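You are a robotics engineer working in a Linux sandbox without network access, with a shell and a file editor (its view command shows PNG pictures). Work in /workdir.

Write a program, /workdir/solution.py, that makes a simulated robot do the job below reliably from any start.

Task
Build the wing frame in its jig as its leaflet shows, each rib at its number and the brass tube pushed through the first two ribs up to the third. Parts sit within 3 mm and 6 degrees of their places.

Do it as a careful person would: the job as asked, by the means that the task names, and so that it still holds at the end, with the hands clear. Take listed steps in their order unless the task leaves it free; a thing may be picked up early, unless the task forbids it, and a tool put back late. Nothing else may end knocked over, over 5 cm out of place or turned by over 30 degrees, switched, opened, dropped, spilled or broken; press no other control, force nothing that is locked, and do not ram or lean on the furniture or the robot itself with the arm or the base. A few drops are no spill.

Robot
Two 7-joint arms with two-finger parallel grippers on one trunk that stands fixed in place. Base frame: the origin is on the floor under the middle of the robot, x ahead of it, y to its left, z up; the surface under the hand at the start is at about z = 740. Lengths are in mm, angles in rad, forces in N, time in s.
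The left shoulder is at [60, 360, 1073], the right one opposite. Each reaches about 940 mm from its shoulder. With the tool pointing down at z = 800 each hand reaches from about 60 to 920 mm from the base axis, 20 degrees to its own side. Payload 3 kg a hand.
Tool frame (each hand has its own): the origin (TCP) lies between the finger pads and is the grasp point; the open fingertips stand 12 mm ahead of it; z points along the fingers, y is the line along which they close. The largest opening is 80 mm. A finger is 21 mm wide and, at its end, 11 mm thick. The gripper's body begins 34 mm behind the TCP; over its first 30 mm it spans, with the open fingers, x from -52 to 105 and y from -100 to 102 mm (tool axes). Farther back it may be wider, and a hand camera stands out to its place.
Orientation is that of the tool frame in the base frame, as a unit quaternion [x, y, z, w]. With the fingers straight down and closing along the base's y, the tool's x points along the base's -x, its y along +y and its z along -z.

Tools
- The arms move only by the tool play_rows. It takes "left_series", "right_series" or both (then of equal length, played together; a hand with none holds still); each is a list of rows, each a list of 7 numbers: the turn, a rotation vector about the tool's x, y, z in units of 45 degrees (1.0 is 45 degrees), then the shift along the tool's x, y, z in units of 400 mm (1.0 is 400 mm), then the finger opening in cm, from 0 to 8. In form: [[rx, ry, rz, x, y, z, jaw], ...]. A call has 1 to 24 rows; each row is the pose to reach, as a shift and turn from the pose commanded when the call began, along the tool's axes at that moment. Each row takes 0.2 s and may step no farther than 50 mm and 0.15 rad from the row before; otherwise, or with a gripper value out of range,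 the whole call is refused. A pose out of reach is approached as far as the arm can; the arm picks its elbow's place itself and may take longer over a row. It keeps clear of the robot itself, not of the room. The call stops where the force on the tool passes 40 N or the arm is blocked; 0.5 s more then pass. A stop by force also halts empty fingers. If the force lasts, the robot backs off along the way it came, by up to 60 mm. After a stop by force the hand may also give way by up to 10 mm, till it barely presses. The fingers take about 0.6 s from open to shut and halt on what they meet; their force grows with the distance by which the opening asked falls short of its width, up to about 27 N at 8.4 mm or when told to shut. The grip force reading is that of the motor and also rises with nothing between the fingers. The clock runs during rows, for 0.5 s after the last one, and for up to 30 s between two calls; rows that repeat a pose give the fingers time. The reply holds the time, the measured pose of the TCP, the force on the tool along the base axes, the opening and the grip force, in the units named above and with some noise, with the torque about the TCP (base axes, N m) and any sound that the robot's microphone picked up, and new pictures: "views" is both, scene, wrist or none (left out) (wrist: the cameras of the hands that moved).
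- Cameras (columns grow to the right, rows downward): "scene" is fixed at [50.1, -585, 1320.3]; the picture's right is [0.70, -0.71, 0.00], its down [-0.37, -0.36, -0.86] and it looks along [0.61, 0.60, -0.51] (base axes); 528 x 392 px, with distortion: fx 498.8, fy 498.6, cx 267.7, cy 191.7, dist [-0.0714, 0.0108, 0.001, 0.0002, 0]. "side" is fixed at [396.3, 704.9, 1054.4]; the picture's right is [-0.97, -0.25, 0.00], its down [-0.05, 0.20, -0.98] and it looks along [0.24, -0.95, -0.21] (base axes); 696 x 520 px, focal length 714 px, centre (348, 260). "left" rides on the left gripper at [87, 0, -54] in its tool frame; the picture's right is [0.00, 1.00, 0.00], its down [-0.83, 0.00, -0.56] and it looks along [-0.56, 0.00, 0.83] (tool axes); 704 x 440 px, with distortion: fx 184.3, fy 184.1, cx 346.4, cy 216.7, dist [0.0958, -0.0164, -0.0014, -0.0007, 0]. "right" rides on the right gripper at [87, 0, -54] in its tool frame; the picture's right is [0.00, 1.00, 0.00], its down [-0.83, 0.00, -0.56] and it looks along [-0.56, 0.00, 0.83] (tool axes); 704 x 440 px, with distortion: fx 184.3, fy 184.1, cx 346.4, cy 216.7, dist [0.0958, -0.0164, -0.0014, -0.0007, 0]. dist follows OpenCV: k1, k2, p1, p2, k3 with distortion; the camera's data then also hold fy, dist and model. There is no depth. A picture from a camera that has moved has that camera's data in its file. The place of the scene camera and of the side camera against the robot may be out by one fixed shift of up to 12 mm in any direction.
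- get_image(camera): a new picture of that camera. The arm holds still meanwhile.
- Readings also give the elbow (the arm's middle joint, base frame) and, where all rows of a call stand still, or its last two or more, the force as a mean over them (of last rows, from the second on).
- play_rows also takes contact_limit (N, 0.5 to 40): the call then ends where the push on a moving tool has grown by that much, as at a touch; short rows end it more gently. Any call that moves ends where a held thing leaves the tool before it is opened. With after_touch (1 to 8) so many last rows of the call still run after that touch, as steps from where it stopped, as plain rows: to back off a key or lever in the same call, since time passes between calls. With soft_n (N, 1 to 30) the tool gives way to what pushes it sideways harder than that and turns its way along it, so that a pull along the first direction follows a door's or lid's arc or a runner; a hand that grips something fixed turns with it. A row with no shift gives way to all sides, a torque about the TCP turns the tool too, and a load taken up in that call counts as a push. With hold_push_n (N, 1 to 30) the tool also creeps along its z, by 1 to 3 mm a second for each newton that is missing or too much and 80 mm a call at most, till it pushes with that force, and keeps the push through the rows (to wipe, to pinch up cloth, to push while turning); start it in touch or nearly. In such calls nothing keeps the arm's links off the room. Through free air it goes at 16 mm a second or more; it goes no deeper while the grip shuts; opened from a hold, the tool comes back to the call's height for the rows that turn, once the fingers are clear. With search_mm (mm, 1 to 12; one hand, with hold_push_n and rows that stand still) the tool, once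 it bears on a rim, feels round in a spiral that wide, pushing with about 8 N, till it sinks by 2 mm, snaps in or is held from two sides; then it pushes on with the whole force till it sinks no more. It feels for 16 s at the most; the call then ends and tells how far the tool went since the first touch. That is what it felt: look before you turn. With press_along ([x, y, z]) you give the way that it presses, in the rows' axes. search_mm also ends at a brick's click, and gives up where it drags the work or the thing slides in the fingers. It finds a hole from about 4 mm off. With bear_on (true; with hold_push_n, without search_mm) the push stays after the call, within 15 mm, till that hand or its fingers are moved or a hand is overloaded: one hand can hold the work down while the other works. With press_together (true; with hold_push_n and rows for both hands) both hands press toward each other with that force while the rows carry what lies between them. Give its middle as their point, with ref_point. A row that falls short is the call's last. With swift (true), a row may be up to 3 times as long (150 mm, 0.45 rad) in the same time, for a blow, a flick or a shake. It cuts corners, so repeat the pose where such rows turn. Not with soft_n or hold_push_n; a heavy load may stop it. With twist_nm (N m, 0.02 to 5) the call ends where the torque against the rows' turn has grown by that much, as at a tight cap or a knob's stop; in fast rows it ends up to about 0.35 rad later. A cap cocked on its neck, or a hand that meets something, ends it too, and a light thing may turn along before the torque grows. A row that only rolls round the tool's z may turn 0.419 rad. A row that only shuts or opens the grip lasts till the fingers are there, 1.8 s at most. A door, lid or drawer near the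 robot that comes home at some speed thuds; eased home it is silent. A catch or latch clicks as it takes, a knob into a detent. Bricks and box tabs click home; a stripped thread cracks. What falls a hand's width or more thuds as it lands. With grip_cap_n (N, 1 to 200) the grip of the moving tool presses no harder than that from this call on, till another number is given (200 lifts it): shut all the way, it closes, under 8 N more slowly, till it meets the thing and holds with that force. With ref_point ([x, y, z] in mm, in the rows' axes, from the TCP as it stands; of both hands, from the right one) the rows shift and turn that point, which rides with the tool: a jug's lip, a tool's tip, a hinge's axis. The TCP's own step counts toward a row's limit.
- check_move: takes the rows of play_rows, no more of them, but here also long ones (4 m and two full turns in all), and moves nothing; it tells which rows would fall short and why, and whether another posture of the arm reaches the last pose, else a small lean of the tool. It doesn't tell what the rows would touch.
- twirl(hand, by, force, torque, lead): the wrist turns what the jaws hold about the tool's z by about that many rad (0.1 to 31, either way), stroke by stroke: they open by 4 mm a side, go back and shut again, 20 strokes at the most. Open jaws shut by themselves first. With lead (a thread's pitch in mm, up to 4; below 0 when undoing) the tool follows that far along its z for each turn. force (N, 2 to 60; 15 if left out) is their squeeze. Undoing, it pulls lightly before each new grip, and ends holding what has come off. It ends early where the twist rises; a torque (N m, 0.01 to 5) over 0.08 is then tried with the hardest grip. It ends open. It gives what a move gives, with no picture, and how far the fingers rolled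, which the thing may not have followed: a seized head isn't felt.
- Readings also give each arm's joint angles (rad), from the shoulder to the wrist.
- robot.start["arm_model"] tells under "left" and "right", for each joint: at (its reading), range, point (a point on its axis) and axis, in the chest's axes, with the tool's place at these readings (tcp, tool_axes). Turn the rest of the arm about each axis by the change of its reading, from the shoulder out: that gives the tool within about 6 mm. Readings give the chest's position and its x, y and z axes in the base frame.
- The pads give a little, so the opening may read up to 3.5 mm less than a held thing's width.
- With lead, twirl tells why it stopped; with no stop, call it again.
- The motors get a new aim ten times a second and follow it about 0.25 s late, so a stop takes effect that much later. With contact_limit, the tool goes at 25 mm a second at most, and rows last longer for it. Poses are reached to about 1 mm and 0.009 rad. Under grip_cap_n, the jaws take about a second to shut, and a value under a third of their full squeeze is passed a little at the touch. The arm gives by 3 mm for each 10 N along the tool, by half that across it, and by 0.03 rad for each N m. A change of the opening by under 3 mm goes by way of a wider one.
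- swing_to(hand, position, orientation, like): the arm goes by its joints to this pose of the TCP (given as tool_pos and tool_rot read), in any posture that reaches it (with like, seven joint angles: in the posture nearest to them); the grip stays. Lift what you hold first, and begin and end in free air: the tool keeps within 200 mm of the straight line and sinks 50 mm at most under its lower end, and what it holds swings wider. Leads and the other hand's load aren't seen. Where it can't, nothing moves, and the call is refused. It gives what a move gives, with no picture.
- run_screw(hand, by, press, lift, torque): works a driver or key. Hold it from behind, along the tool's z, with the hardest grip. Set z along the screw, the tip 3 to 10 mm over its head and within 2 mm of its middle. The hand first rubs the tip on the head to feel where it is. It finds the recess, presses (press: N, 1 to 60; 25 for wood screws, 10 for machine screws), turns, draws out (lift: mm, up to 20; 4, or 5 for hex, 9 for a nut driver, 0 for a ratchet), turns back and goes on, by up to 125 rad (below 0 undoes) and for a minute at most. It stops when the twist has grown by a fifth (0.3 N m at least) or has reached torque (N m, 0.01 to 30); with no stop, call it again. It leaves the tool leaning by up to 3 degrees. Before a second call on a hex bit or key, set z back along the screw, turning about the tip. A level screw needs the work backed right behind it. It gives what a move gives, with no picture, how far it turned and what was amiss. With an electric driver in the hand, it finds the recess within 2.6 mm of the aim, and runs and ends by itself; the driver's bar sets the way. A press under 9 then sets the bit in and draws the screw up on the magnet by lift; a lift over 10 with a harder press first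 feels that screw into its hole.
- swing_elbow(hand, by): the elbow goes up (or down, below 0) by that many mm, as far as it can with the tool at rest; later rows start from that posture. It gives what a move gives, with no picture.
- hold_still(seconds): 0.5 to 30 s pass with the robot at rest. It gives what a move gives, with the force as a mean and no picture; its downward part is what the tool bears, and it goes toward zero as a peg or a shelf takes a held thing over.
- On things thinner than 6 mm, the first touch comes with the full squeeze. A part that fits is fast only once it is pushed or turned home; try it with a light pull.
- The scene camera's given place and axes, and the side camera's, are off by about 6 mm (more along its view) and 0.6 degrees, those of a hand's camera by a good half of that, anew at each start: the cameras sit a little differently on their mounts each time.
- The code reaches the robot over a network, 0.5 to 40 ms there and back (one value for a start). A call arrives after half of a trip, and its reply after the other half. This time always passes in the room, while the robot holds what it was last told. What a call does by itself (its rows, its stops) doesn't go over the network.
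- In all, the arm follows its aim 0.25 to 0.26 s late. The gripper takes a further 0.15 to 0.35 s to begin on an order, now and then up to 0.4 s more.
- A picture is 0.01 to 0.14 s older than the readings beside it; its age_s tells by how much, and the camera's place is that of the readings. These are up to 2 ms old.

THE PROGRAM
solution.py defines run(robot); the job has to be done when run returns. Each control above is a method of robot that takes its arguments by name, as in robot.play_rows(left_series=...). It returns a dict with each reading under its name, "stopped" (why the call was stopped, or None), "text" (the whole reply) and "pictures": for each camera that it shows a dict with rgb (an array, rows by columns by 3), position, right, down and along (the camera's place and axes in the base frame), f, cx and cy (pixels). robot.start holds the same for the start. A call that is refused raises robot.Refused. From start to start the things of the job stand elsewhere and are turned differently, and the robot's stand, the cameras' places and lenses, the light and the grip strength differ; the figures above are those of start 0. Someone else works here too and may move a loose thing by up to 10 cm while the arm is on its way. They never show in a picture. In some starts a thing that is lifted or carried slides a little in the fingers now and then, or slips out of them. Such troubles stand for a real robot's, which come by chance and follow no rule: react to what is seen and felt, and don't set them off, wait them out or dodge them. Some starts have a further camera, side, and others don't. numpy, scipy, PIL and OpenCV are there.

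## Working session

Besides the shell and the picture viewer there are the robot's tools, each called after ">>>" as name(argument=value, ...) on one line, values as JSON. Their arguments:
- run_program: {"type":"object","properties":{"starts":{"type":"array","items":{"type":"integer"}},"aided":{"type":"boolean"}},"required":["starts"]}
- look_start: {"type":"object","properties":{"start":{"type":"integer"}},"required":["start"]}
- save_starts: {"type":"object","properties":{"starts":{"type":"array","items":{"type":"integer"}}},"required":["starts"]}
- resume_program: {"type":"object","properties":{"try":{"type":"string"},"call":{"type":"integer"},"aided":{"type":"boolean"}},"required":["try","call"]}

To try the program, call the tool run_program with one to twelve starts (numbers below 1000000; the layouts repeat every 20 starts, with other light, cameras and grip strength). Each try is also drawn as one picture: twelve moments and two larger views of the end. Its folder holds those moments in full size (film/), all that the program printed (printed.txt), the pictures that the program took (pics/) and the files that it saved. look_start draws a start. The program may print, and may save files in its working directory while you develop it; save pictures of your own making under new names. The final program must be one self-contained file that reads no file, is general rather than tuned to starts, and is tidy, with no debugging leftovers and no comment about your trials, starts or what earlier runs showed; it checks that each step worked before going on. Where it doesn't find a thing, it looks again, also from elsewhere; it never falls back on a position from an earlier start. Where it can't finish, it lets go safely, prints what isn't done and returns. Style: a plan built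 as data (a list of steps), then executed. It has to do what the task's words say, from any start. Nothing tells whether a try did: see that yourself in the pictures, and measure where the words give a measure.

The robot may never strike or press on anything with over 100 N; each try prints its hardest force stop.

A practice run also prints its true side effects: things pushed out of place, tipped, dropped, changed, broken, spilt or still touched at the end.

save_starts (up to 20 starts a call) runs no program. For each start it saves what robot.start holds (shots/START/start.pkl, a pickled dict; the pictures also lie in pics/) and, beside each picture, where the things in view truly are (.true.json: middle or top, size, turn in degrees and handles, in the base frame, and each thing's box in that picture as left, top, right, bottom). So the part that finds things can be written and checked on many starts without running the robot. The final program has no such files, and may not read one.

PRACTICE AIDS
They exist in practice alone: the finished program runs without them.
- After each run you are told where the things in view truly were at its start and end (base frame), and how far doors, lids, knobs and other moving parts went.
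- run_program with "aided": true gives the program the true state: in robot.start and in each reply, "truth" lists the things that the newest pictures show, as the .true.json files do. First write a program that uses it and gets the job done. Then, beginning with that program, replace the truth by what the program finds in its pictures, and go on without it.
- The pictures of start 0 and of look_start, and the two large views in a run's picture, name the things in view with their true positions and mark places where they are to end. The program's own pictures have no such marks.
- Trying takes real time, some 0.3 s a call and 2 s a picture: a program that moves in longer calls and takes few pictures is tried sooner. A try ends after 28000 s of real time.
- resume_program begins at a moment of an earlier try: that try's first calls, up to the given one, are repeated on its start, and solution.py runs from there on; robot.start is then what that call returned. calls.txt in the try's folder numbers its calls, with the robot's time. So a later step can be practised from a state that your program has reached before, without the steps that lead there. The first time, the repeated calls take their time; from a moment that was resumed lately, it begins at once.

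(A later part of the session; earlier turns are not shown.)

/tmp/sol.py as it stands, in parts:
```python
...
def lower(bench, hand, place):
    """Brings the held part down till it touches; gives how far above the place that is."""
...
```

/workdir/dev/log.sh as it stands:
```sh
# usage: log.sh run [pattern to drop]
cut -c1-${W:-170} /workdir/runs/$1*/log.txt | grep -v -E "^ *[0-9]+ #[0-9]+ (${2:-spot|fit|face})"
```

```bash
cd /workdir; W=190 sh dev/log.sh 035_start43 'face|STATE|ribs|press |spot|fit|found|parked|drag|last look|can_go|poke' | sed -n '/DROPPED/,$p' | head -150
```

```text
 766 #412 DROPPED rib 1 [638.35 165.09 815.27 | -0.20 0.30 76.93]
 766 #412 STEP stand rib 1 at its number 0
 766 #412 SETBACK the rib 1 was not found 
 776 #417 T-moved rib 1 (646.00 198.00 762.00 -10.00 0.00) (642.00 195.00 762.00 -19.00 0.00)
 826 #438 sightings (0.84 0.79 0.76 0.73) [631.83 163.84 745.85 | 0.00 0.00 72.00]
 862 #448 sightings (0.83 0.77 0.64 0.64) [631.83 163.84 745.85 | 0.00 0.00 72.00]
 870 #448 hunted rib 1 0.90 (642.31 194.97 762.35) [632.14 166.55 752.30 | 0.90 0.18 70.61]
 870 #448 STEP stand rib 1 at its number 1
 871 #448 route rib 1 3.33 L x20 z19.5 l0 r0 o16 c3 None
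 901 #456 route rib 1 3.33 L x20 z19.5 l0 r0 o16 c3 None
 918 #475 gripped rib 1 3.70 4.00 (-0.08 0.36 -0.46) (-0.08 0.00 0.59)
 928 #478 T-held rib 1 (-0.51 0.18 0.21) (-90.00 1.00)
 928 #478 HOLD rib 1 0.92 (1.18 1.18) 3.70
 954 #493 T-moved rib 1 (635.00 40.00 810.00 -90.00 1.00) (636.00 40.00 777.00 -90.00 0.00)
 957 #495 PLACED rib 1 0.94 [0.73 0.30 0.31 | -0.31 0.22 -0.03] (0.73 0.32 0.45)
 957 #495 RESULT stand rib 1 at its number True
 957 #495 route rib 2 3.33 L x20 z19.5 l0 r0 o16 c3 None
 970 #502 route rib 2 3.33 L x20 z19.5 l0 r0 o16 c3 None
 987 #516 gripped rib 2 3.30 4.00 (0.01 -0.25 0.26) (0.24 -0.10 0.61)
 994 #519 DROPPED rib 2 [733.94 152.26 815.48 | 0.01 -0.16 79.77]
 994 #519 STEP stand rib 2 at its number 0
 994 #519 SETBACK the rib 2 was not found 
1004 #524 T-moved rib 2 (740.00 179.00 762.00 -10.00 0.00) (741.00 175.00 758.00 -8.00 67.00)
1056 #542 sightings (0.78 0.71 0.68 0.66) [759.29 152.29 744.00 | -90.00 -0.00 108.00]
1089 #552 sightings (0.71 0.66 0.65 0.63) [759.29 152.29 744.00 | -90.00 -0.00 108.00]
1095 #552 hunted rib 2 0.97 (740.47 174.88 758.54) [757.54 152.27 748.92 | -67.50 -11.93 107.73]
1095 #552 STEP stand rib 2 at its number 1
1114 #552 route rib 2 55.87 L MAKESHIFT [20.73 -11.81 9.68 | -90.00 0.00 -165.00] w19.4 r0 o31 c18 None
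1160 #558 route rib 2 56.32 L MAKESHIFT [14.74 -11.84 9.84 | -90.00 0.00 -150.00] w19.7 r0 o32 c18 None
1182 #573 gripped rib 2 19.10 19.68 (1.10 0.43 -1.40) (0.09 0.08 0.23)
1185 #576 handover R MAKESHIFT [-27.70 0.00 10.15 | 0.00 45.00 180.00] w4.0 r0 o0 c3 True [503.32 12.55 963.39 | -139.22 26.74 171.48] [536.68 -12.55 956.61 | 118.98 -22.09 -169.34]
1187 #577 stopped stopped in row 6 (left hand): the held thing left the tool; the commanded pose is now the measured one
1187 #577 SHORT [749.75 160.33 835.00 | -156.54 15.52 119.32] [749.70 161.30 835.30 | -156.71 15.70 119.12] 52.87 time: 984.2 (-0.21 1.01 0.56 1.29 -0.01 1.09 -0.95)
1187 #577 SETBACK the left hand stopped in row 6 (left hand): the held thing left the tool; the commanded pose is now the measured one 
1195 #582 T-moved rib 2 (741.00 175.00 758.00 -8.00 67.00) (763.00 175.00 756.00 104.00 81.00)
1243 #603 sightings (0.57 0.57 0.54 0.53) [779.26 154.11 744.00 | 90.00 0.00 140.00]
1276 #613 sightings (0.59 0.56 0.53 0.53) [779.26 154.11 744.00 | 90.00 0.00 140.00]
1283 #613 hunted rib 2 0.98 (762.50 175.37 756.97) [778.06 150.80 749.95 | 83.05 -11.93 142.62]
1283 #613 STEP stand rib 2 at its number 2
1303 #613 route rib 2 39.32 L MAKESHIFT [18.18 8.00 9.84 | 90.00 0.00 180.00] w19.7 r0 o32 c9 None
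1348 #619 route rib 2 41.73 L MAKESHIFT [18.18 10.20 9.84 | 90.00 0.00 180.00] w19.7 r0 o32 c12 None
1379 #638 gripped rib 2 19.10 19.68 (0.52 -0.75 -0.62) (-0.17 0.01 -0.12)
1383 #641 handover R MAKESHIFT [-27.70 0.00 10.15 | 0.00 -90.00 0.00] w4.0 r0 o0 c3 True [503.85 15.76 954.69 | -153.37 24.14 140.79] [536.15 -15.76 965.31 | 116.63 -24.14 -140.79]
1390 #644 T-held rib 2 (-0.45 -0.90 0.57) (-90.00 114.00)
1400 #647 T-held rib 2 (-0.45 -0.90 0.57) (-90.00 114.00)
1400 #647 MEASURED rib 2 0.59 [1.12 -3.00 0.22 | -1.42 -0.45 -5.55]
1405 #649 T-held rib 2 (-1.82 4.40 0.26) (-90.00 114.00)
1406 #649 MEASURED rib 2 0.48 [0.13 -0.19 -0.00 | -3.71 -0.07 0.13]
1435 #666 gripped rib 2 3.20 4.00 (0.61 -0.38 -1.43) (-0.54 0.98 1.77)
1444 #669 T-held rib 2 (-1.54 -1.10 -0.03) (-78.00 109.00)
1445 #670 T-held rib 2 (-1.54 -1.10 -0.03) (-78.00 109.00)
1446 #670 MEASURED rib 2 0.47 [-1.30 -0.06 -0.07 | 0.01 -1.90 -0.21]
1454 #672 UNWIND (-2.37 -0.42 1.92 2.04 0.47 1.00 -0.67)
1460 #673 UNWOUND (-0.40 0.16 0.04 2.06 -0.01 0.92 -0.35) [599.80 560.10 998.70 | -179.89 0.11 -179.89]
1460 #675 handover Lf x20 z19.5 l0 r0 o0 c4 False [530.80 -18.57 966.32 | 112.63 20.48 -129.87] [509.20 18.57 953.68 | -112.73 20.59 129.87]
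1468 #677 T-held rib 2 (0.21 0.97 -0.61) (0.00 69.00)
1480 #681 T-held rib 2 (0.21 0.97 -0.61) (0.00 69.00)
1480 #681 MEASURED rib 2 0.90 [-0.24 0.81 -1.66 | 0.63 -1.17 0.13]
1485 #683 T-held rib 2 (0.67 0.21 0.47) (0.00 69.00)
1486 #683 MEASURED rib 2 0.89 [-0.03 -0.55 0.09 | -2.21 0.24 0.27]
1511 #700 gripped rib 2 3.90 4.00 (-1.24 -0.38 -0.42) (0.31 0.08 0.00)
1519 #703 T-held rib 2 (0.66 0.21 0.51) (2.00 68.00)
1520 #704 T-held rib 2 (0.66 0.21 0.51) (2.00 68.00)
1520 #704 MEASURED rib 2 0.92 [2.55 0.04 -6.79 | 0.05 -8.51 -0.18]
1552 #711 T-held rib 2 (0.15 0.21 2.82) (-90.00 10.00)
1552 #711 HOLD rib 2 0.91 (0.86 0.86) 3.90
1578 #724 T-moved rib 2 (633.00 -3.00 814.00 -90.00 10.00) (633.00 -4.00 780.00 -90.00 8.00)
1581 #726 PLACED rib 2 0.97 [-1.81 -0.23 6.85 | -0.58 7.64 -0.17] (2.61 0.50 11.33)
1581 #726 SETBACK the rib 2 is not in its place 
1645 #752 STEP stand rib 2 at its number 3
1645 #752 route rib 2 3.33 R x20 z19.5 l0 r0 o16 c3 None
1670 #762 route rib 2 3.33 R x20 z19.5 l0 r0 o16 c3 None
1690 #780 gripped rib 2 3.70 4.00 (-0.89 -0.02 0.55) (0.26 0.26 0.01)
1697 #783 T-held rib 2 (1.22 -0.06 -0.73) (-90.00 0.00)
1698 #783 HOLD rib 2 0.87 (0.82 0.82) 3.70
1724 #798 T-moved rib 2 (634.00 -3.00 809.00 -90.00 0.00) (634.00 -4.00 777.00 -90.00 0.00)
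1728 #800 PLACED rib 2 0.88 [0.78 0.34 0.11 | -0.26 0.13 0.01] (0.78 0.35 0.18)
1728 #800 RESULT stand rib 2 at its number True
1728 #800 route rib 3 3.33 R x20 z19.5 l0 r0 o16 c3 None
1739 #807 route rib 3 3.33 R x20 z19.5 l0 r0 o16 c3 None
1757 #825 gripped rib 3 3.40 4.00 (0.03 0.27 -1.15) (0.07 0.13 0.08)
1764 #828 DROPPED rib 3 [577.86 160.13 817.73 | -0.12 0.23 73.17]
1764 #828 STEP stand rib 3 at its number 0
1764 #828 SETBACK the rib 3 was not found 
1776 #834 T-moved rib 3 (582.00 206.00 762.00 -10.00 0.00) (595.00 206.00 754.00 144.00 90.00)
1832 #855 sightings (0.88 0.84 0.84 0.78) [598.88 179.68 756.00 | -90.00 -0.00 80.00]
1872 #866 sightings (0.88 0.84 0.84 0.77) [598.88 179.68 756.00 | -90.00 -0.00 80.00]
1883 #866 hunted rib 3 0.97 (594.79 206.54 754.85) [601.02 179.19 754.78 | -89.16 0.17 81.63]
1883 #866 STEP stand rib 3 at its number 1
1951 #866 route rib 3 50.62 L MAKESHIFT [72.00 -2.00 5.25 | -90.00 0.00 180.00] w10.5 r0 o22 c13 None
2040 #872 route rib 3 50.62 L MAKESHIFT [72.00 -2.00 5.25 | -90.00 0.00 180.00] w10.5 r0 o22 c13 None
2073 #889 gripped rib 3 10.10 10.49 (0.87 -0.78 -1.08) (-0.07 -0.08 -0.06)
2077 #892 handover R MAKESHIFT [-8.42 -0.00 10.15 | 0.00 45.00 180.00] w4.0 r0 o0 c1 True [484.19 13.66 949.08 | -142.08 14.28 162.43] [555.81 -13.66 970.92 | 127.92 -14.28 -162.43]
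2088 #895 T-held rib 3 (0.91 1.01 -1.33) (94.00 57.00)
2088 #895 T-moved rib 4 (676.00 187.00 762.00 -10.00 0.00) (678.00 189.00 762.00 -9.00 0.00)
2097 #898 T-held rib 3 (-0.01 1.01 -1.71) (94.00 57.00)
2097 #898 MEASURED rib 3 0.75 [0.37 -0.78 -1.96 | -6.45 -1.33 0.68]
2102 #900 T-held rib 3 (-0.13 0.38 -0.24) (94.00 57.00)
2103 #900 MEASURED rib 3 0.76 [0.54 0.02 0.01 | 0.68 0.12 -0.20]
2131 #917 gripped rib 3 3.70 4.00 (-0.10 -0.18 -1.26) (0.13 -0.10 -0.22)
2140 #920 T-held rib 3 (-0.66 -0.82 -0.46) (94.00 58.00)
2142 #921 T-held rib 3 (-0.66 -0.82 -0.46) (94.00 58.00)
2142 #921 MEASURED rib 3 0.72 [-0.86 -0.07 -0.33 | 0.16 -1.27 -0.12]
2153 #925 handover L MAKESHIFT [60.72 0.00 10.15 | 180.00 0.00 180.00] w4.0 r0 o0 c6 True [548.85 -12.34 971.85 | 98.75 20.87 -156.54] [491.15 12.34 948.15 | -98.67 20.71 156.51]
2162 #927 T-held rib 3 (0.57 0.43 -0.31) (179.00 98.00)
2174 #931 T-held rib 3 (0.57 0.43 -0.31) (179.00 98.00)
2175 #931 MEASURED rib 3 0.91 [1.21 -0.48 0.30 | -0.72 1.71 0.50]
2180 #933 T-held rib 3 (-0.93 0.56 0.16) (179.00 98.00)
2181 #933 MEASURED rib 3 0.91 [-0.37 -0.05 -0.58 | -0.80 -0.91 0.00]
2207 #944 gripped rib 3 3.10 4.00 (0.08 -0.06 -1.15) (0.03 0.06 0.06)
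2214 #947 T-held rib 3 (-0.39 0.46 0.34) (-179.00 99.00)
2215 #948 T-held rib 3 (-0.39 0.46 0.34) (-179.00 99.00)
2215 #948 MEASURED rib 3 0.83 [-0.80 -0.08 9.54 | 0.02 5.44 0.03]
2226 #953 handover Rf x20 z19.5 l0 r0 o0 c4 False [500.16 6.94 955.07 | -89.33 13.84 -177.20] [539.84 -6.94 964.93 | 89.34 13.87 177.19]
2231 #955 T-held rib 3 (0.23 -0.47 -6.07) (179.00 89.00)
2240 #958 T-held rib 3 (0.23 -0.47 -6.07) (179.00 89.00)
2241 #958 MEASURED rib 3 0.80 [1.88 0.39 -9.33 | 0.91 -6.22 -0.12]
2246 #960 T-held rib 3 (-0.34 -0.63 0.54) (179.00 89.00)
2246 #960 MEASURED rib 3 0.83 [-0.06 -0.02 -0.13 | -0.04 -0.06 -0.04]
2272 #977 gripped rib 3 3.50 4.00 (0.78 -0.37 -0.72) (0.16 -0.02 0.01)
2279 #980 T-held rib 3 (-0.27 -0.60 0.64) (177.00 88.00)
2281 #981 T-held rib 3 (-0.27 -0.60 0.64) (177.00 88.00)
2281 #981 MEASURED rib 3 0.92 [0.03 -0.03 0.24 | 0.02 0.49 -0.06]
2309 #988 T-held rib 3 (0.00 -0.24 -0.23) (-90.00 0.00)
2310 #988 HOLD rib 3 0.92 (0.76 0.76) 3.50
2333 #1002 T-moved rib 3 (630.00 -49.00 809.00 -90.00 0.00) (631.00 -48.00 777.00 -90.00 0.00)
2336 #1004 PLACED rib 3 0.93 [0.48 0.22 0.56 | 0.24 0.29 0.18] (0.49 0.48 0.72)
2336 #1004 RESULT stand rib 3 at its number True
2336 #1004 route rib 4 3.33 L x20 z19.5 l0 r0 o16 c3 None
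2356 #1014 route rib 4 3.77 L x20 z19.5 l0 r0 o16 c4 None
2372 #1027 gripped rib 4 2.90 4.00 (0.62 -0.53 1.39) (0.14 0.14 0.21)
2380 #1030 DROPPED rib 4 [637.82 44.81 816.33 | -0.11 0.04 44.31]
2380 #1030 STEP stand rib 4 at its number 0
2380 #1030 SETBACK the rib 4 was not found 
2391 #1035 T-moved rib 1 (636.00 40.00 777.00 -90.00 0.00) (636.00 39.00 777.00 -90.00 9.00)
2391 #1035 T-moved rib 4 (678.00 189.00 762.00 -9.00 0.00) (650.00 64.00 769.00 -94.00 67.00)
2391 #1035 T-moved rib 6 (707.00 177.00 762.00 -10.00 0.00) (707.00 180.00 762.00 -9.00 0.00)
2438 #1053 sightings (0.48 0.43 0.43 0.43) [646.23 74.92 768.00 | 90.00 0.00 52.00]
2471 #1063 sightings (0.53 0.51 0.49 0.48) [623.72 40.92 745.85 | 0.00 0.00 44.00]
2477 #1063 hunted rib 4 0.86 (649.79 64.74 770.03) [625.78 57.03 777.12 | 64.33 27.12 39.06]
2477 #1063 STEP stand rib 4 at its number 1
2524 #1063 route rib 4 47.10 R MAKESHIFT [-1.91 13.41 10.15 | -90.00 0.00 15.00] w20.3 r0 o32 c17 None
2612 #1073 route rib 4 47.10 R MAKESHIFT [-1.91 13.41 10.15 | -90.00 0.00 15.00] w20.3 r0 o32 c17 None
2650 #1092 gripped rib 4 19.10 20.30 (1.03 0.35 -0.68) (0.70 -0.94 0.37)
2662 #1103 SETBACK the hands find no way to turn the rib 4 
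2681 #1113 lowered [-1.36 -0.36 -0.37 | 0.19 -0.04 0.10] (-0.10 -0.10 0.10)
2699 #1121 T-moved rib 1 (636.00 39.00 777.00 -90.00 9.00) (636.00 40.00 777.00 -90.00 1.00)
2748 #1142 sightings (0.58 0.55 0.49 0.46) [629.72 38.96 733.85 | 0.00 0.00 52.00]
2785 #1153 sightings (0.54 0.54 0.46 0.44) [625.21 45.21 733.85 | 0.00 0.00 44.00]
2791 #1153 hunted rib 4 0.86 (649.53 66.37 770.17) [625.70 58.34 777.49 | 64.03 27.77 39.87]
```

```bash
cd /workdir; W=170 sh dev/log.sh 035_start46 'face|STATE|ribs|press |spot|fit|parked|drag|can_go|found rib' | sed -n '/STEP lay the leading/,$p' | head -70
```

```text
 311 #142 STEP lay the leading edge 0
 315 #142 route leading edge 18.09 R x-56 z9.5 l0 r6 o21 c8 rake:R y-2 l8 by(-14 1)
 341 #154 route leading edge 18.09 R x-56 z9.5 l0 r6 o21 c8 rake:R y-2 l8 by(-14 1)
 349 #158 last look leading edge 0.97 142 [-0.61 0.11 -0.24 | 0.00 0.00 0.11]
 357 #164 shove down False (0.44 0.14 1.57) (-0.80 0.10 -0.20)
 363 #172 shoved (-12.96 0.84 -0.93) (-13.99 0.58 0.00) (0.10 0.00 0.10)
 366 #173 route leading edge 12.80 R x-56 z9.5 l0 r6 o14 c13 None
 372 #175 T-moved leading edge (737.00 -54.00 763.00 -92.00 0.00) (726.00 -53.00 763.00 -92.00 0.00)
 387 #184 route leading edge 12.80 R x-56 z9.5 l0 r6 o14 c13 None
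 393 #187 last look leading edge 0.95 99 [0.13 -0.03 0.17 | 0.00 -0.00 -0.05]
 408 #203 gripped leading edge 7.00 8.00 (-0.17 0.21 0.57) (-0.15 -0.01 0.36)
 420 #207 T-held leading edge (-0.98 -0.24 0.09) (-87.00 2.00)
 421 #207 HOLD leading edge 0.92 (0.23 0.23) 7.00
 436 #217 poke 0 0 9 [0.18 -0.41 -1.04 | -0.30 0.34 -0.04] (-0.60 0.67 4.79)
 450 #224 slid True [-149.37 0.36 -0.93 | -0.31 -2.28 0.05] (2.71 -0.29 -0.15)
 454 #225 levelled [-2.60 0.23 -0.19 | -0.02 -0.26 -0.04] (1.43 0.64 4.30)
 456 #226 pressed [-2.51 0.13 -0.19 | -0.02 -0.26 -0.04] (1.07 0.63 3.53)
 466 #230 T-moved leading edge (471.00 -50.00 809.00 -87.00 2.00) (457.00 -49.00 758.00 -87.00 90.00)
 480 #237 PLACED leading edge 0.19 [-3.85 2.41 7.00 | -0.12 -0.41 0.03] (3.86 2.48 8.07)
 480 #237 SETBACK the leading edge is not in its place 
 548 #264 found trailing edge 0.98 [764.72 -54.13 758.08 | -0.00 0.00 87.68]
 548 #264 found leading edge 0.60 [472.14 -52.83 773.89 | -0.05 -0.42 92.28]
 549 #264 found upper spar 0.96 [691.67 -51.20 758.67 | 0.00 -0.00 87.64]
 553 #264 found tube 0.94 [668.76 -49.75 761.76 | -0.00 0.41 87.67]
 604 #264 sightings (0.29 0.29 0.27 0.27) [452.25 -50.57 749.00 | 180.00 0.00 -88.00]
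 688 #278 sightings (0.81 0.79 0.76 0.70) [458.25 -48.57 751.00 | 0.00 0.00 92.00]
 694 #278 hunted leading edge 0.91 (457.10 -49.14 758.36) [452.12 -49.38 757.96 | 85.38 -0.03 92.67]
 694 #278 STEP lay the leading edge 1
 732 #282 last look upper spar 0.96 136 [-0.17 0.14 -0.78 | -0.00 0.00 0.09]
 741 #290 shove down False (-0.52 0.29 -0.17) (-0.30 -0.10 -0.10)
 747 #298 shoved (-10.52 0.09 -0.07) (-10.99 0.45 0.00) (0.20 -0.90 -1.00)
 767 #301 T-moved upper spar (691.00 -52.00 761.00 -92.00 0.00) (684.00 -51.00 761.00 -92.00 0.00)
 767 #301 last look trailing edge 0.96 135 [-0.57 0.34 0.15 | -0.00 0.00 0.08]
 776 #309 shove down True (0.84 0.58 -0.19) (0.70 0.50 -0.20)
 780 #311 shoved (-11.16 1.48 0.01) (-11.99 0.49 -0.00) (1.40 -0.80 2.00)
 803 #314 T-moved trailing edge (764.00 -55.00 761.00 -92.00 0.00) (754.00 -54.00 761.00 -92.00 0.00)
 803 #314 last look trailing edge 0.96 132 [-0.80 1.99 0.32 | -0.00 0.00 0.02]
 810 #322 shove down False (0.07 1.19 0.02) (-0.20 -0.10 0.10)
 815 #330 shoved (-13.13 0.59 0.72) (-13.99 0.57 -0.00) (0.50 0.90 0.10)
 836 #333 T-moved trailing edge (754.00 -54.00 761.00 -92.00 0.00) (745.00 -53.00 761.00 -92.00 0.00)
 836 #333 last look trailing edge 0.97 137 [-0.94 -0.21 0.20 | -0.00 0.00 0.20]
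 844 #341 shove down False (0.13 0.36 0.42) (0.50 0.30 0.30)
 850 #349 shoved (-14.87 0.56 -0.28) (-13.99 0.57 -0.00) (-0.30 -0.10 -0.50)
 873 #352 T-moved trailing edge (745.00 -53.00 761.00 -92.00 0.00) (732.00 -52.00 761.00 -92.00 0.00)
 873 #352 last look trailing edge 0.97 137 [0.26 -0.27 0.26 | -0.00 -0.00 0.12]
 882 #360 shove down False (0.40 0.58 0.02) (-0.30 -1.00 0.10)
 888 #368 shoved (-14.40 0.98 -0.38) (-13.99 0.57 -0.00) (0.70 -0.20 0.30)
 910 #371 T-moved trailing edge (732.00 -52.00 761.00 -92.00 0.00) (720.00 -52.00 761.00 -92.00 0.00)
 910 #371 last look trailing edge 0.97 137 [-0.35 -0.52 0.16 | -0.00 0.00 0.11]
 917 #379 shove down False (0.50 -1.06 -0.08) (0.20 0.10 -0.30)
 922 #387 shoved (-12.90 0.84 0.42) (-13.99 0.57 -0.00) (-0.20 0.50 0.00)
 923 #388 SETBACK the leading edge could not be brought into reach 
 932 #393 T-moved trailing edge (720.00 -52.00 761.00 -92.00 0.00) (709.00 -51.00 761.00 -92.00 0.00)
 974 #411 found trailing edge 0.97 [708.68 -50.57 758.27 | -0.00 -0.00 88.00]
 974 #411 found upper spar 0.96 [683.62 -50.77 758.77 | 0.00 -0.00 87.54]
 977 #411 found tube 0.92 [668.49 -49.87 763.07 | -0.00 1.66 87.83]
1026 #411 sightings (0.08 0.08 0.08 0.08) [547.10 -61.14 763.00 | 0.00 0.00 62.00]
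1104 #425 sightings (0.34 0.34 0.34 0.34) [573.10 -47.14 751.00 | 0.00 0.00 38.00]
1113 #425 hunted leading edge 0.11 (572.55 -47.71 753.65) [572.42 -47.85 748.66 | -0.23 2.16 38.99]
1127 #425 sightings (0.05 0.05 0.05 0.04) [611.10 83.86 780.00 | 90.00 0.00 0.00]
1198 #438 sightings (0.20 0.19 0.19 0.19) [589.10 118.86 763.00 | 0.00 0.00 26.00]
1204 #438 hunted leading edge 0.16 (585.04 51.57 750.63) [584.97 51.46 755.63 | -178.82 -0.79 0.37]
1218 #438 sightings (0.03 0.03 0.03 0.03) [749.10 -85.14 739.00 | 0.00 0.00 136.00]
1291 #451 sightings (0.04 0.04 0.04 0.04) [787.10 -117.14 787.00 | 0.00 0.00 158.00]
1297 #451 hunted leading edge 0.14 (739.82 -76.54 745.39) [739.95 -75.73 740.46 | -7.78 -5.49 136.26]
1297 #451 STEP lay the leading edge 2
1297 #451 SETBACK the leading edge was not found 
1372 #477 found trailing edge 0.97 [708.93 -50.50 758.36 | -0.00 -0.00 87.98]
1372 #477 found upper spar 0.96 [684.01 -50.80 758.18 | -0.00 -0.00 87.58]
1376 #477 found tube 0.94 [668.56 -50.45 761.44 | -0.00 -1.20 87.83]
```

```bash
cd /workdir; sed -n '215,232p' runs/035_start46/calls.txt | cut -c1-330; ls runs/035_start46/pics | head -80 | tr '\n' ' '; cat dev/sh.py; cat runs/035_start46/printed.txt | head
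```

```text
215 360.0 s play_rows
216 361.3 s play_rows
217 362.6 s play_rows
218 363.6 s play_rows
219 364.9 s play_rows
220 366.2 s play_rows
221 367.5 s play_rows
222 368.8 s play_rows
223 370.2 s play_rows
224 371.5 s play_rows
225 373.4 s play_rows
226 374.7 s play_rows
227 376.5 s play_rows
228 379.0 s play_rows
229 381.0 s play_rows
230 381.0 s get_image
231 383.5 s play_rows
232 383.5 s get_image
000_left.json 000_left.png 000_right.json 000_right.png 000_scene.json 000_scene.png 000_side.json 000_side.png 007_right.json 007_right.png 009_right.json 009_right.png 011_right.json 011_right.png 019_left.json 019_left.png 021_left.json 021_left.png 023_left.json 023_left.png 026_left.json 026_left.png 028_left.json 028_left.png 031_left.json 031_left.png 035_left.json 035_left.png 042_right.json 042_right.png 044_right.json 044_right.png 047_right.json 047_right.png 049_right.json 049_right.png 056_left.json 056_left.png 059_left.json 059_left.png 061_left.json 061_left.png 064_left.json 064_left.png 066_left.json 066_left.png 068_left.json 068_left.png 071_left.json 071_left.png 088_left.json 088_left.png 102_left.json 102_left.png 104_left.json 104_left.png 112_right.json 112_right.png 114_right.json 114_right.png 116_right.json 116_right.png 118_right.json 118_right.png 122_right.json 122_right.png 125_right.json 125_right.png 143_right.json 143_right.png 162_right.json 162_right.png 164_right.json 164_right.png 166_right.json 166_right.png 169_right.json 169_right.png 173_right.json 173_right.png import sys,glob
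from off import *
run=sys.argv[1]; ims=[]; sc=float(os.environ.get('SC',1)); crop=eval(os.environ.get('CROP','None'))
for n in sys.argv[3:]:
    f=glob.glob(f'{run}/pics/{int(n):03d}_*.png')[0]; im=np.array(Image.open(f).convert('RGB'))
    if crop: im=im[crop[1]:crop[3],crop[0]:crop[2]]
    im=cv2.resize((255*(im/255.)**0.8).astype(np.uint8),None,fx=sc,fy=sc,interpolation=cv2.INTER_CUBIC); cv2.putText(im,n,(5,20),0,.7,(255,255,0),2); ims.append(im)
grid(ims,int(sys.argv[2]))
RESULT set the tip block on its pins True
RESULT lay the lower spar True
lay the leading edge: the leading edge is not in its place
lay the leading edge: the leading edge could not be brought into reach
lay the leading edge: the leading edge was not found
lay the leading edge: there is no room to grip the leading edge
RESULT lay the leading edge False
```

```bash
cd /workdir; ls runs/035_start46/pics/*.png | sed 's/.*\///' | tr '\n' ' ' | cut -c500-1000; echo; grep -n get_image runs/035_start46/calls.txt | awk '{print NR, $1}' | sed -n '40,56p' | tr '\n' ' '; ls runs/035_start46/film; ls runs/035_start46/pics/*.png | grep -v 000_ | sed 's/.*\///' | sed -n '40,56p' | tr '\n' ' '
```

```text
166_right.png 169_right.png 173_right.png 175_right.png 177_right.png 179_right.png 183_right.png 187_right.png 206_right.png 208_right.png 210_right.png 212_right.png 215_right.png 219_right.png 240_right.png 264_right.png 266_right.png 269_right.png 272_right.png 278_right.png 281_right.png 283_right.png 289_left.png 291_left.png 293_left.png 297_left.png 299_left.png 301_left.png 307_right.png 309_right.png 311_right.png 313_right.png 316_right.png 321_right.png 341_right.png 354_right.png 374

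40 154:154 41 158:158 42 175:175 43 177:177 44 179:179 45 181:181 46 184:184 47 187:187 48 207:207 49 230:230 50 232:232 51 234:234 52 237:237 53 243:243 54 245:245 55 247:247 56 253:253 00_0s.png
01_43s.png
02_67s.png
03_126s.png
04_161s.png
05_234s.png
06_291s.png
07_407s.png
08_565s.png
09_786s.png
10_947s.png
11_1127s.png
183_right.png 187_right.png 206_right.png 208_right.png 210_right.png 212_right.png 215_right.png 219_right.png 240_right.png 264_right.png 266_right.png 269_right.png 272_right.png 278_right.png 281_right.png 283_right.png 289_left.png 
```

```bash
cd /workdir; python dev/sh.py runs/035_start46 2 240 264 266 269
```

```text
(no output)
```

View /workdir/pics/sheet.png

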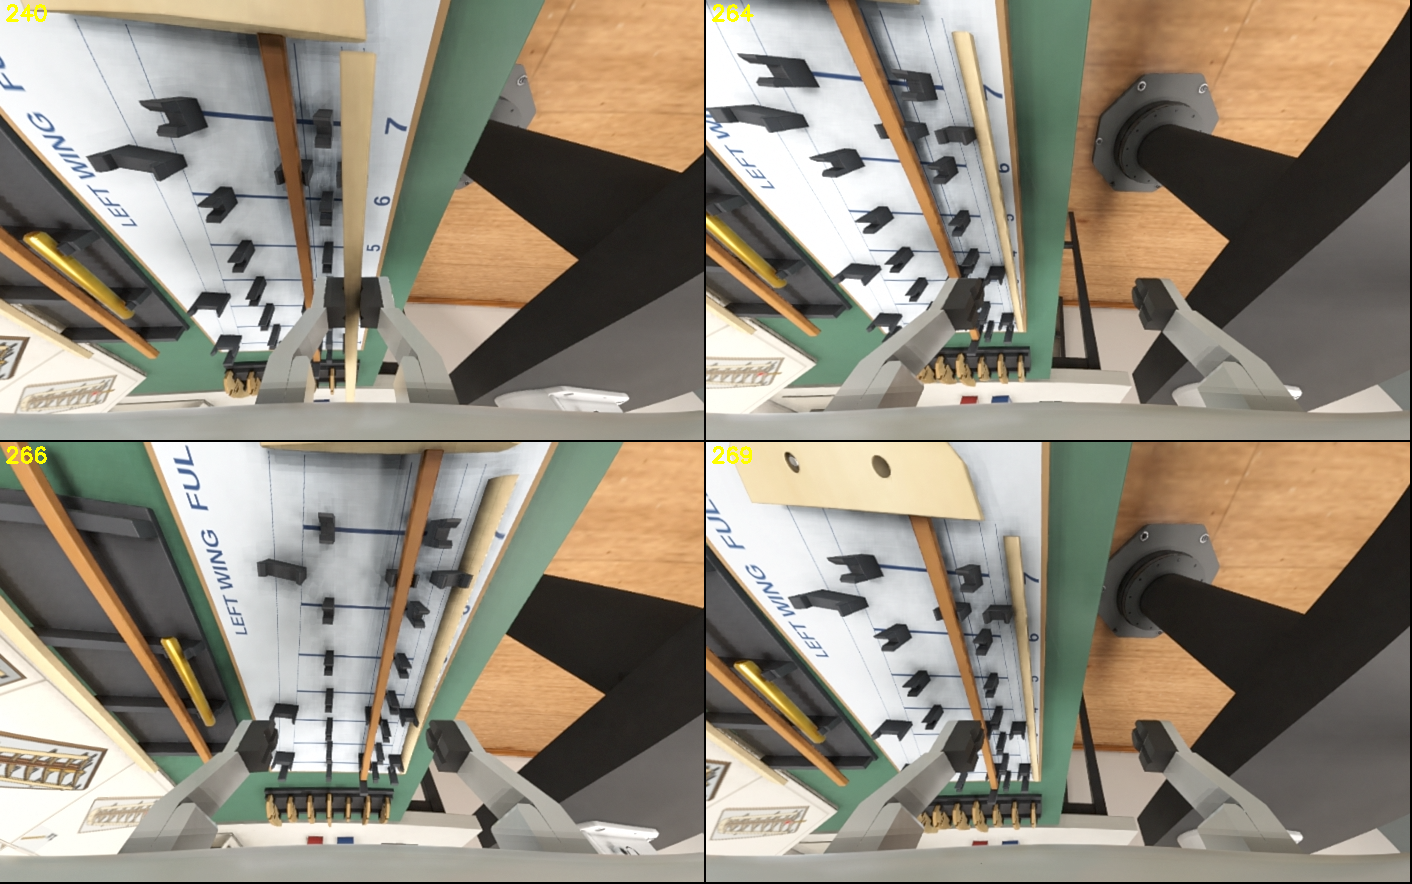

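```bash
cd /workdir; cat > solution.py <<'EOF'
import numpy as np
def show(tag, r):
    print(tag, r["time"], r["right_tool_pos"], r["right_ft_force"], r["right_finger_gap"], r["right_grip_force"], r["stopped"], [l for l in r["text"].split("\n") if "sound" in l.lower()])
def run(robot):
    r = robot.start; show("start", r); j = (r["right_finger_gap"] + 5) / 10
    robot.get_image(camera="right")
    r = robot.play_rows(right_series=[[0, 0, 0, 0, 0, 0, j]] * 3); show("open", r)
    robot.get_image(camera="right")
    for k in range(3):
        r = robot.play_rows(right_series=[[0, 0, 0, 0, 0, -z / 400, j] for z in (1, 3, 5)]); show("up", r)
        robot.get_image(camera="right")
EOF
```

```text
(no output)
```

>>> resume_program(try="035_start46", call=226, aided=true)

```text
start 46: the program ran to its end; ended at 379 s after 9 calls; force stops 0; side effects: none; picture: runs/036_start46/film.png
truly, at the start (base frame, mm): wing jig middle [539.0, -70.0, 763.0], turned -90.0 degrees; first rib middle [549.0, 253.0, 762.0], turned 1.0 degrees; second rib middle [645.0, 252.0, 762.0], turned 1.0 degrees; third rib middle [485.0, 247.0, 762.0], turned 1.0 degrees; fourth rib middle [581.0, 247.0, 762.0], turned 1.0 degrees; fifth rib middle [453.0, 243.0, 762.0], turned 1.0 degrees; sixth rib middle [613.0, 244.0, 762.0], turned 1.0 degrees; seventh rib middle [517.0, 240.0, 762.0], turned 1.0 degrees; spruce spar middle [691.0, -52.0, 761.0], turned -92.0 degrees; spruce spar middle [714.0, -53.0, 761.0], turned -92.0 degrees; balsa leading edge middle [737.0, -54.0, 763.0], turned -92.0 degrees; balsa trailing edge middle [764.0, -55.0, 761.0], turned -92.0 degrees; brass joiner tube middle [668.0, -51.0, 762.0], turned -92.0 degrees; balsa tip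 block middle [720.0, 199.0, 750.0], turned -17.0 degrees; rib holder middle [550.0, 238.0, 749.0], turned 1.0 degrees; stick holder middle [716.0, -53.0, 751.0], turned -92.0 degrees
truly, at the end (base frame, mm): wing jig middle [539.0, -70.0, 763.0], turned -90.0 degrees; first rib middle [549.0, 253.0, 762.0], turned 1.0 degrees; second rib middle [645.0, 252.0, 762.0], turned 1.0 degrees; third rib middle [485.0, 247.0, 762.0], turned 1.0 degrees; fourth rib middle [581.0, 247.0, 762.0], turned 1.0 degrees; fifth rib middle [453.0, 243.0, 762.0], turned 1.0 degrees; sixth rib middle [613.0, 244.0, 762.0], turned 1.0 degrees; seventh rib middle [517.0, 240.0, 762.0], turned 1.0 degrees; spruce spar middle [691.0, -52.0, 761.0], turned -92.0 degrees; spruce spar middle [505.0, -54.0, 770.0], turned -90.0 degrees; balsa leading edge middle [471.0, -55.0, 772.0], turned -87.0 degrees; balsa trailing edge middle [764.0, -55.0, 761.0], turned -92.0 degrees; brass joiner tube middle [668.0, -51.0, 762.0], turned -92.0 degrees; balsa tip block middle [526.0, -215.0, 777.0], turned -88.0 degrees; stick holder middle [716.0, -53.0, 751.0], turned -92.0 degrees; brass nose weight middle [480.0, -370.0, 752.0], turned -90.0 degrees
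truly, parts that move: brown mailer right lid wing turns from 90 (shut) to 0 (open) degrees: 0 at the start, 0 to 0 on the way, 0 at the end
start 374.3 [473.2, -110.1, 776.7] [-0.6, 0.2, 3.3] 7.1 19.4 None []
open 375.9 [473.0, -110.1, 775.4] [0.5, 0.1, -0.2] 12.3 0.1 None []
up 377.0 [473.0, -109.9, 780.4] [0.6, -0.4, -1.3] 12.3 0.1 None []
up 378.1 [472.5, -110.5, 785.3] [0.6, -0.5, -0.8] 12.3 0.0 None []
up 379.3 [472.7, -110.7, 790.1] [0.5, 0.0, 1.1] 12.3 0.0 None []
```

```bash
cd /workdir; cat > solution.py <<'EOF'
def run(robot):
    r = robot.start; print(r["text"][:900])
    r = robot.get_image(camera="right")
    print([(t["name"], t["centre"], t.get("yaw"), t.get("tilt")) for t in (r["truth"]["things"] if isinstance(r["truth"], dict) else r["truth"]) if "lead" in t["name"] or "block" in t["name"]])
EOF
```

```text
(no output)
```

>>> resume_program(try="035_start46", call=227, aided=true)

```text
start 46: the program ran to its end; ended at 376 s after 1 calls; force stops 0; side effects: none; picture: runs/037_start46/film.png
truly, at the start (base frame, mm): wing jig middle [539.0, -70.0, 763.0], turned -90.0 degrees; first rib middle [549.0, 253.0, 762.0], turned 1.0 degrees; second rib middle [645.0, 252.0, 762.0], turned 1.0 degrees; third rib middle [485.0, 247.0, 762.0], turned 1.0 degrees; fourth rib middle [581.0, 247.0, 762.0], turned 1.0 degrees; fifth rib middle [453.0, 243.0, 762.0], turned 1.0 degrees; sixth rib middle [613.0, 244.0, 762.0], turned 1.0 degrees; seventh rib middle [517.0, 240.0, 762.0], turned 1.0 degrees; spruce spar middle [691.0, -52.0, 761.0], turned -92.0 degrees; spruce spar middle [714.0, -53.0, 761.0], turned -92.0 degrees; balsa leading edge middle [737.0, -54.0, 763.0], turned -92.0 degrees; balsa trailing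 edge middle [764.0, -55.0, 761.0], turned -92.0 degrees; brass joiner tube middle [668.0, -51.0, 762.0], turned -92.0 degrees; balsa tip block middle [720.0, 199.0, 750.0], turned -17.0 degrees; rib holder middle [550.0, 238.0, 749.0], turned 1.0 degrees; stick holder middle [716.0, -53.0, 751.0], turned -92.0 degrees
truly, at the end (base frame, mm): wing jig middle [539.0, -70.0, 763.0], turned -90.0 degrees; first rib middle [549.0, 253.0, 762.0], turned 1.0 degrees; second rib middle [645.0, 252.0, 762.0], turned 1.0 degrees; third rib middle [485.0, 247.0, 762.0], turned 1.0 degrees; fourth rib middle [581.0, 247.0, 762.0], turned 1.0 degrees; fifth rib middle [453.0, 243.0, 762.0], turned 1.0 degrees; sixth rib middle [613.0, 244.0, 762.0], turned 1.0 degrees; seventh rib middle [517.0, 240.0, 762.0], turned 1.0 degrees; spruce spar middle [691.0, -52.0, 761.0], turned -92.0 degrees; spruce spar middle [505.0, -54.0, 770.0], turned -90.0 degrees; balsa leading edge middle [471.0, -55.0, 772.0], turned -87.0 degrees; balsa trailing edge middle [764.0, -55.0, 761.0], turned -92.0 degrees; brass joiner tube middle [668.0, -51.0, 762.0], turned -92.0 degrees; balsa tip block middle [526.0, -215.0, 777.0], turned -88.0 degrees; stick holder middle [716.0, -53.0, 751.0], turned -92.0 degrees; brown mailer right lid wing middle [535.0, 589.0, 741.0], turned to 0.0 degrees (shut 90.0, open 0.0)
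truly, parts that move: brown mailer right lid wing turns from 90 (shut) to 0 (open) degrees: 0 at the start, 0 to 0 on the way, 0 at the end
time: 375.8
left_tool_pos: [598.9, 560.0, 1000.3]
left_tool_rot: [-0.002, 1.0, 0.002, 0.002]
left_ft_force: [1.0, 1.3, 0.0]
left_mean force: [0.13, 0.09, -0.12]
left_wrist_torque: [-0.03, 0.01, -0.02]
left_finger_gap: 80.1
left_grip_force: 0.1
left_joint angles: [-0.068, 0.161, -0.295, 2.065, 0.056, 0.922, -0.391]
left_elbow: [184.0, 395.6, 1373.3]
right_tool_pos: [473.1, -110.2, 775.3]
right_tool_rot: [0.725, -0.689, 0.001, 0.001]
right_ft_force: [-0.3, -0.9, 0.0]
right_mean force: [0.16, 0.07, 1.36]
right_wrist_torque: [0.04, 0.02, -0.01]
right_finger_gap: 12.1
right_grip_force: 0.1
right_joint angles: [-0.065, 0.508, 0.508, 2.384, -0.682, 0.386, -0.586]
right_elbow: [279.8, -332.3, 1313.3]
right joints allow a turn about the tool's z of: [3.84, -3.316]
chest position: [-0.1, 0.0, 1073.1]
chest axes: [[1.0, 0.0, 0.0], [0.0, 1.0, 0.0], [0.0, 0.0, 1.0]]
[('balsa leading edge', [471.0, -55.0, 772.0], -87.0, 0), ('balsa tip block', [526.0, -215.0, 777.0], -88.0, 0)]
```

>>> resume_program(try="035_start46", call=229, aided=true)

```text
start 46: the program ran to its end; ended at 380 s after 1 calls; force stops 0; side effects: none; picture: runs/038_start46/film.png
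truly, at the start (base frame, mm): wing jig middle [539.0, -70.0, 763.0], turned -90.0 degrees; first rib middle [549.0, 253.0, 762.0], turned 1.0 degrees; second rib middle [645.0, 252.0, 762.0], turned 1.0 degrees; third rib middle [485.0, 247.0, 762.0], turned 1.0 degrees; fourth rib middle [581.0, 247.0, 762.0], turned 1.0 degrees; fifth rib middle [453.0, 243.0, 762.0], turned 1.0 degrees; sixth rib middle [613.0, 244.0, 762.0], turned 1.0 degrees; seventh rib middle [517.0, 240.0, 762.0], turned 1.0 degrees; spruce spar middle [691.0, -52.0, 761.0], turned -92.0 degrees; spruce spar middle [714.0, -53.0, 761.0], turned -92.0 degrees; balsa leading edge middle [737.0, -54.0, 763.0], turned -92.0 degrees; balsa trailing edge middle [764.0, -55.0, 761.0], turned -92.0 degrees; brass joiner tube middle [668.0, -51.0, 762.0], turned -92.0 degrees; balsa tip block middle [720.0, 199.0, 750.0], turned -17.0 degrees; rib holder middle [550.0, 238.0, 749.0], turned 1.0 degrees; stick holder middle [716.0, -53.0, 751.0], turned -92.0 degrees
truly, at the end (base frame, mm): wing jig middle [539.0, -70.0, 763.0], turned -90.0 degrees; first rib middle [549.0, 253.0, 762.0], turned 1.0 degrees; second rib middle [645.0, 252.0, 762.0], turned 1.0 degrees; third rib middle [485.0, 247.0, 762.0], turned 1.0 degrees; fourth rib middle [581.0, 247.0, 762.0], turned 1.0 degrees; fifth rib middle [453.0, 243.0, 762.0], turned 1.0 degrees; sixth rib middle [613.0, 244.0, 762.0], turned 1.0 degrees; seventh rib middle [517.0, 240.0, 762.0], turned 1.0 degrees; spruce spar middle [691.0, -52.0, 761.0], turned -92.0 degrees; spruce spar middle [505.0, -54.0, 770.0], turned -90.0 degrees; balsa leading edge middle [471.0, -55.0, 772.0], turned -87.0 degrees; balsa trailing edge middle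 [764.0, -55.0, 761.0], turned -92.0 degrees; brass joiner tube middle [668.0, -51.0, 762.0], turned -92.0 degrees; balsa tip block middle [526.0, -215.0, 777.0], turned -88.0 degrees; brown mailer right lid wing middle [535.0, 589.0, 741.0], turned to 0.0 degrees (shut 90.0, open 0.0); red spares carton middle [585.0, 463.0, 748.0], turned -95.0 degrees
truly, parts that move: brown mailer right lid wing turns from 90 (shut) to 0 (open) degrees: 0 at the start, 0 to 0 on the way, 0 at the end
time: 380.4
left_tool_pos: [599.0, 559.9, 1000.3]
left_tool_rot: [-0.002, 1.0, 0.002, 0.002]
left_ft_force: [1.0, 1.3, 0.0]
left_wrist_torque: [0.02, 0.02, -0.02]
left_finger_gap: 80.1
left_grip_force: 0.1
left_joint angles: [-0.068, 0.161, -0.295, 2.065, 0.056, 0.922, -0.391]
left_elbow: [187.0, 391.3, 1373.2]
right_tool_pos: [411.5, -92.5, 837.9]
right_tool_rot: [0.725, -0.689, 0.001, -0.001]
right_ft_force: [-0.1, 0.2, 0.7]
right_wrist_torque: [-0.01, -0.01, 0.0]
right_finger_gap: 80.0
right_grip_force: 0.0
right_joint angles: [-0.182, 0.246, 0.759, 2.576, -0.426, 0.419, -0.665]
right_elbow: [203.2, -325.1, 1366.3]
right joints allow a turn about the tool's z of: [2.967, -3.491]
chest position: [-0.1, 0.0, 1073.1]
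chest axes: [[1.0, 0.0, 0.0], [0.0, 1.0, 0.0], [0.0, 0.0, 1.0]]
[('balsa leading edge', [471.0, -55.0, 772.0], -87.0, 0), ('balsa tip block', [526.0, -215.0, 777.0], -88.0, 0)]
```

```bash
cd /workdir; grep -E "can_go" runs/035_start43/log.txt | cut -c1-260 | sed -n '1,2p;13,26p'; W=190 sh dev/log.sh 035_start43 'face|STATE|ribs|press |spot|fit|found|parked|drag|last look|can_go|poke' | tail -22
```

```text
1185 #575 can_go left every row is in reach
1185 #576 can_go right every row is in reach
2654 #1094 can_go right every row is in reach
2655 #1095 can_go left left hand would fall short: row 6, 7, 8, 9, 10, 11 (row 6: the arm would meet the other arm; short by 68.0 mm and 0.209 rad; no clear posture reaches the last pose from here)
2655 #1096 can_go right every row is in reach
2656 #1097 can_go left left hand would fall short: row 8, 9, 10, 11, 12, 13, 14, 15 (row 8: the arm would meet the other arm; short by 17.0 mm and 0.052 rad; no clear posture reaches the last pose from here)
2659 #1098 can_go right every row is in reach
2660 #1099 can_go left left hand would fall short: row 6, 7, 8, 9, 10, 11 (row 6: the arm would meet the other arm; short by 61.0 mm and 0.192 rad; no clear posture reaches the last pose from here)
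2660 #1100 can_go right every row is in reach
2661 #1101 can_go left left hand would fall short: row 6, 7, 8, 9, 10, 11 (row 6: the arm would meet the other arm; short by 68.0 mm and 0.209 rad; no clear posture reaches the last pose from here)
2661 #1102 can_go right every row is in reach
2662 #1103 can_go left left hand would fall short: row 6, 7, 8, 9, 10, 11 (row 6: the arm would meet the other arm; short by 61.0 mm and 0.192 rad; no clear posture reaches the last pose from here)
3005 #1184 can_go right every row is in reach
3006 #1185 can_go left left hand would fall short: row 6, 7, 8, 9, 10, 11 (row 6: the arm would meet the other arm; short by 66.0 mm and 0.192 rad; no clear posture reaches the last pose from here)
3007 #1186 can_go right every row is in reach
3007 #1187 can_go left left hand would fall short: row 8, 9, 10, 11, 12, 13, 14, 15 (row 8: the arm would meet the other arm; short by 15.0 mm and 0.035 rad; no clear posture reaches the last pose from here)
2681 #1113 lowered [-1.36 -0.36 -0.37 | 0.19 -0.04 0.10] (-0.10 -0.10 0.10)
2699 #1121 T-moved rib 1 (636.00 39.00 777.00 -90.00 9.00) (636.00 40.00 777.00 -90.00 1.00)
2748 #1142 sightings (0.58 0.55 0.49 0.46) [629.72 38.96 733.85 | 0.00 0.00 52.00]
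2785 #1153 sightings (0.54 0.54 0.46 0.44) [625.21 45.21 733.85 | 0.00 0.00 44.00]
2791 #1153 hunted rib 4 0.86 (649.53 66.37 770.17) [625.70 58.34 777.49 | 64.03 27.77 39.87]
2791 #1153 STEP stand rib 4 at its number 2
2855 #1153 route rib 4 45.35 R MAKESHIFT [-1.91 12.61 10.15 | -90.00 0.00 15.00] w20.3 r0 o32 c15 None
2962 #1163 route rib 4 45.35 R MAKESHIFT [-1.91 12.61 10.15 | -90.00 0.00 15.00] w20.3 r0 o32 c15 None
3002 #1182 gripped rib 4 19.40 20.30 (0.40 -0.07 -0.62) (0.47 -0.36 0.13)
3010 #1193 SETBACK the hands find no way to turn the rib 4 
3023 #1199 lowered [-0.73 -0.36 0.04 | -0.16 0.02 -0.11] (0.90 -0.90 0.10)
3038 #1207 T-moved rib 4 (650.00 64.00 769.00 -94.00 67.00) (650.00 68.00 769.00 -95.00 69.00)
3091 #1227 sightings (0.44 0.44 0.44 0.44) [637.96 43.06 781.85 | 0.00 0.00 0.00]
3127 #1238 sightings (0.46 0.45 0.44 0.43) [640.41 71.90 768.00 | 90.00 0.00 48.00]
3135 #1238 hunted rib 4 0.96 (650.16 68.01 769.76) [626.45 59.64 777.11 | 65.94 27.16 41.08]
3135 #1238 STEP stand rib 4 at its number 3
3195 #1238 route rib 4 45.35 R MAKESHIFT [-1.91 12.61 10.15 | -90.00 0.00 15.00] w20.3 r0 o32 c15 None
3307 #1248 route rib 4 46.83 R MAKESHIFT [27.59 5.84 9.46 | -90.00 0.00 30.00] w18.9 r0 o31 c17 None
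3348 #1267 gripped rib 4 18.10 18.92 (-0.04 0.67 -1.46) (0.06 0.07 0.14)
3355 #1274 SETBACK the hands find no way to turn the rib 4 
3355 #1274 RESULT stand rib 4 at its number False
3373 #1284 lowered [1.46 -0.32 -2.19 | 0.19 -0.18 -0.27] (0.80 -0.10 0.20)
```

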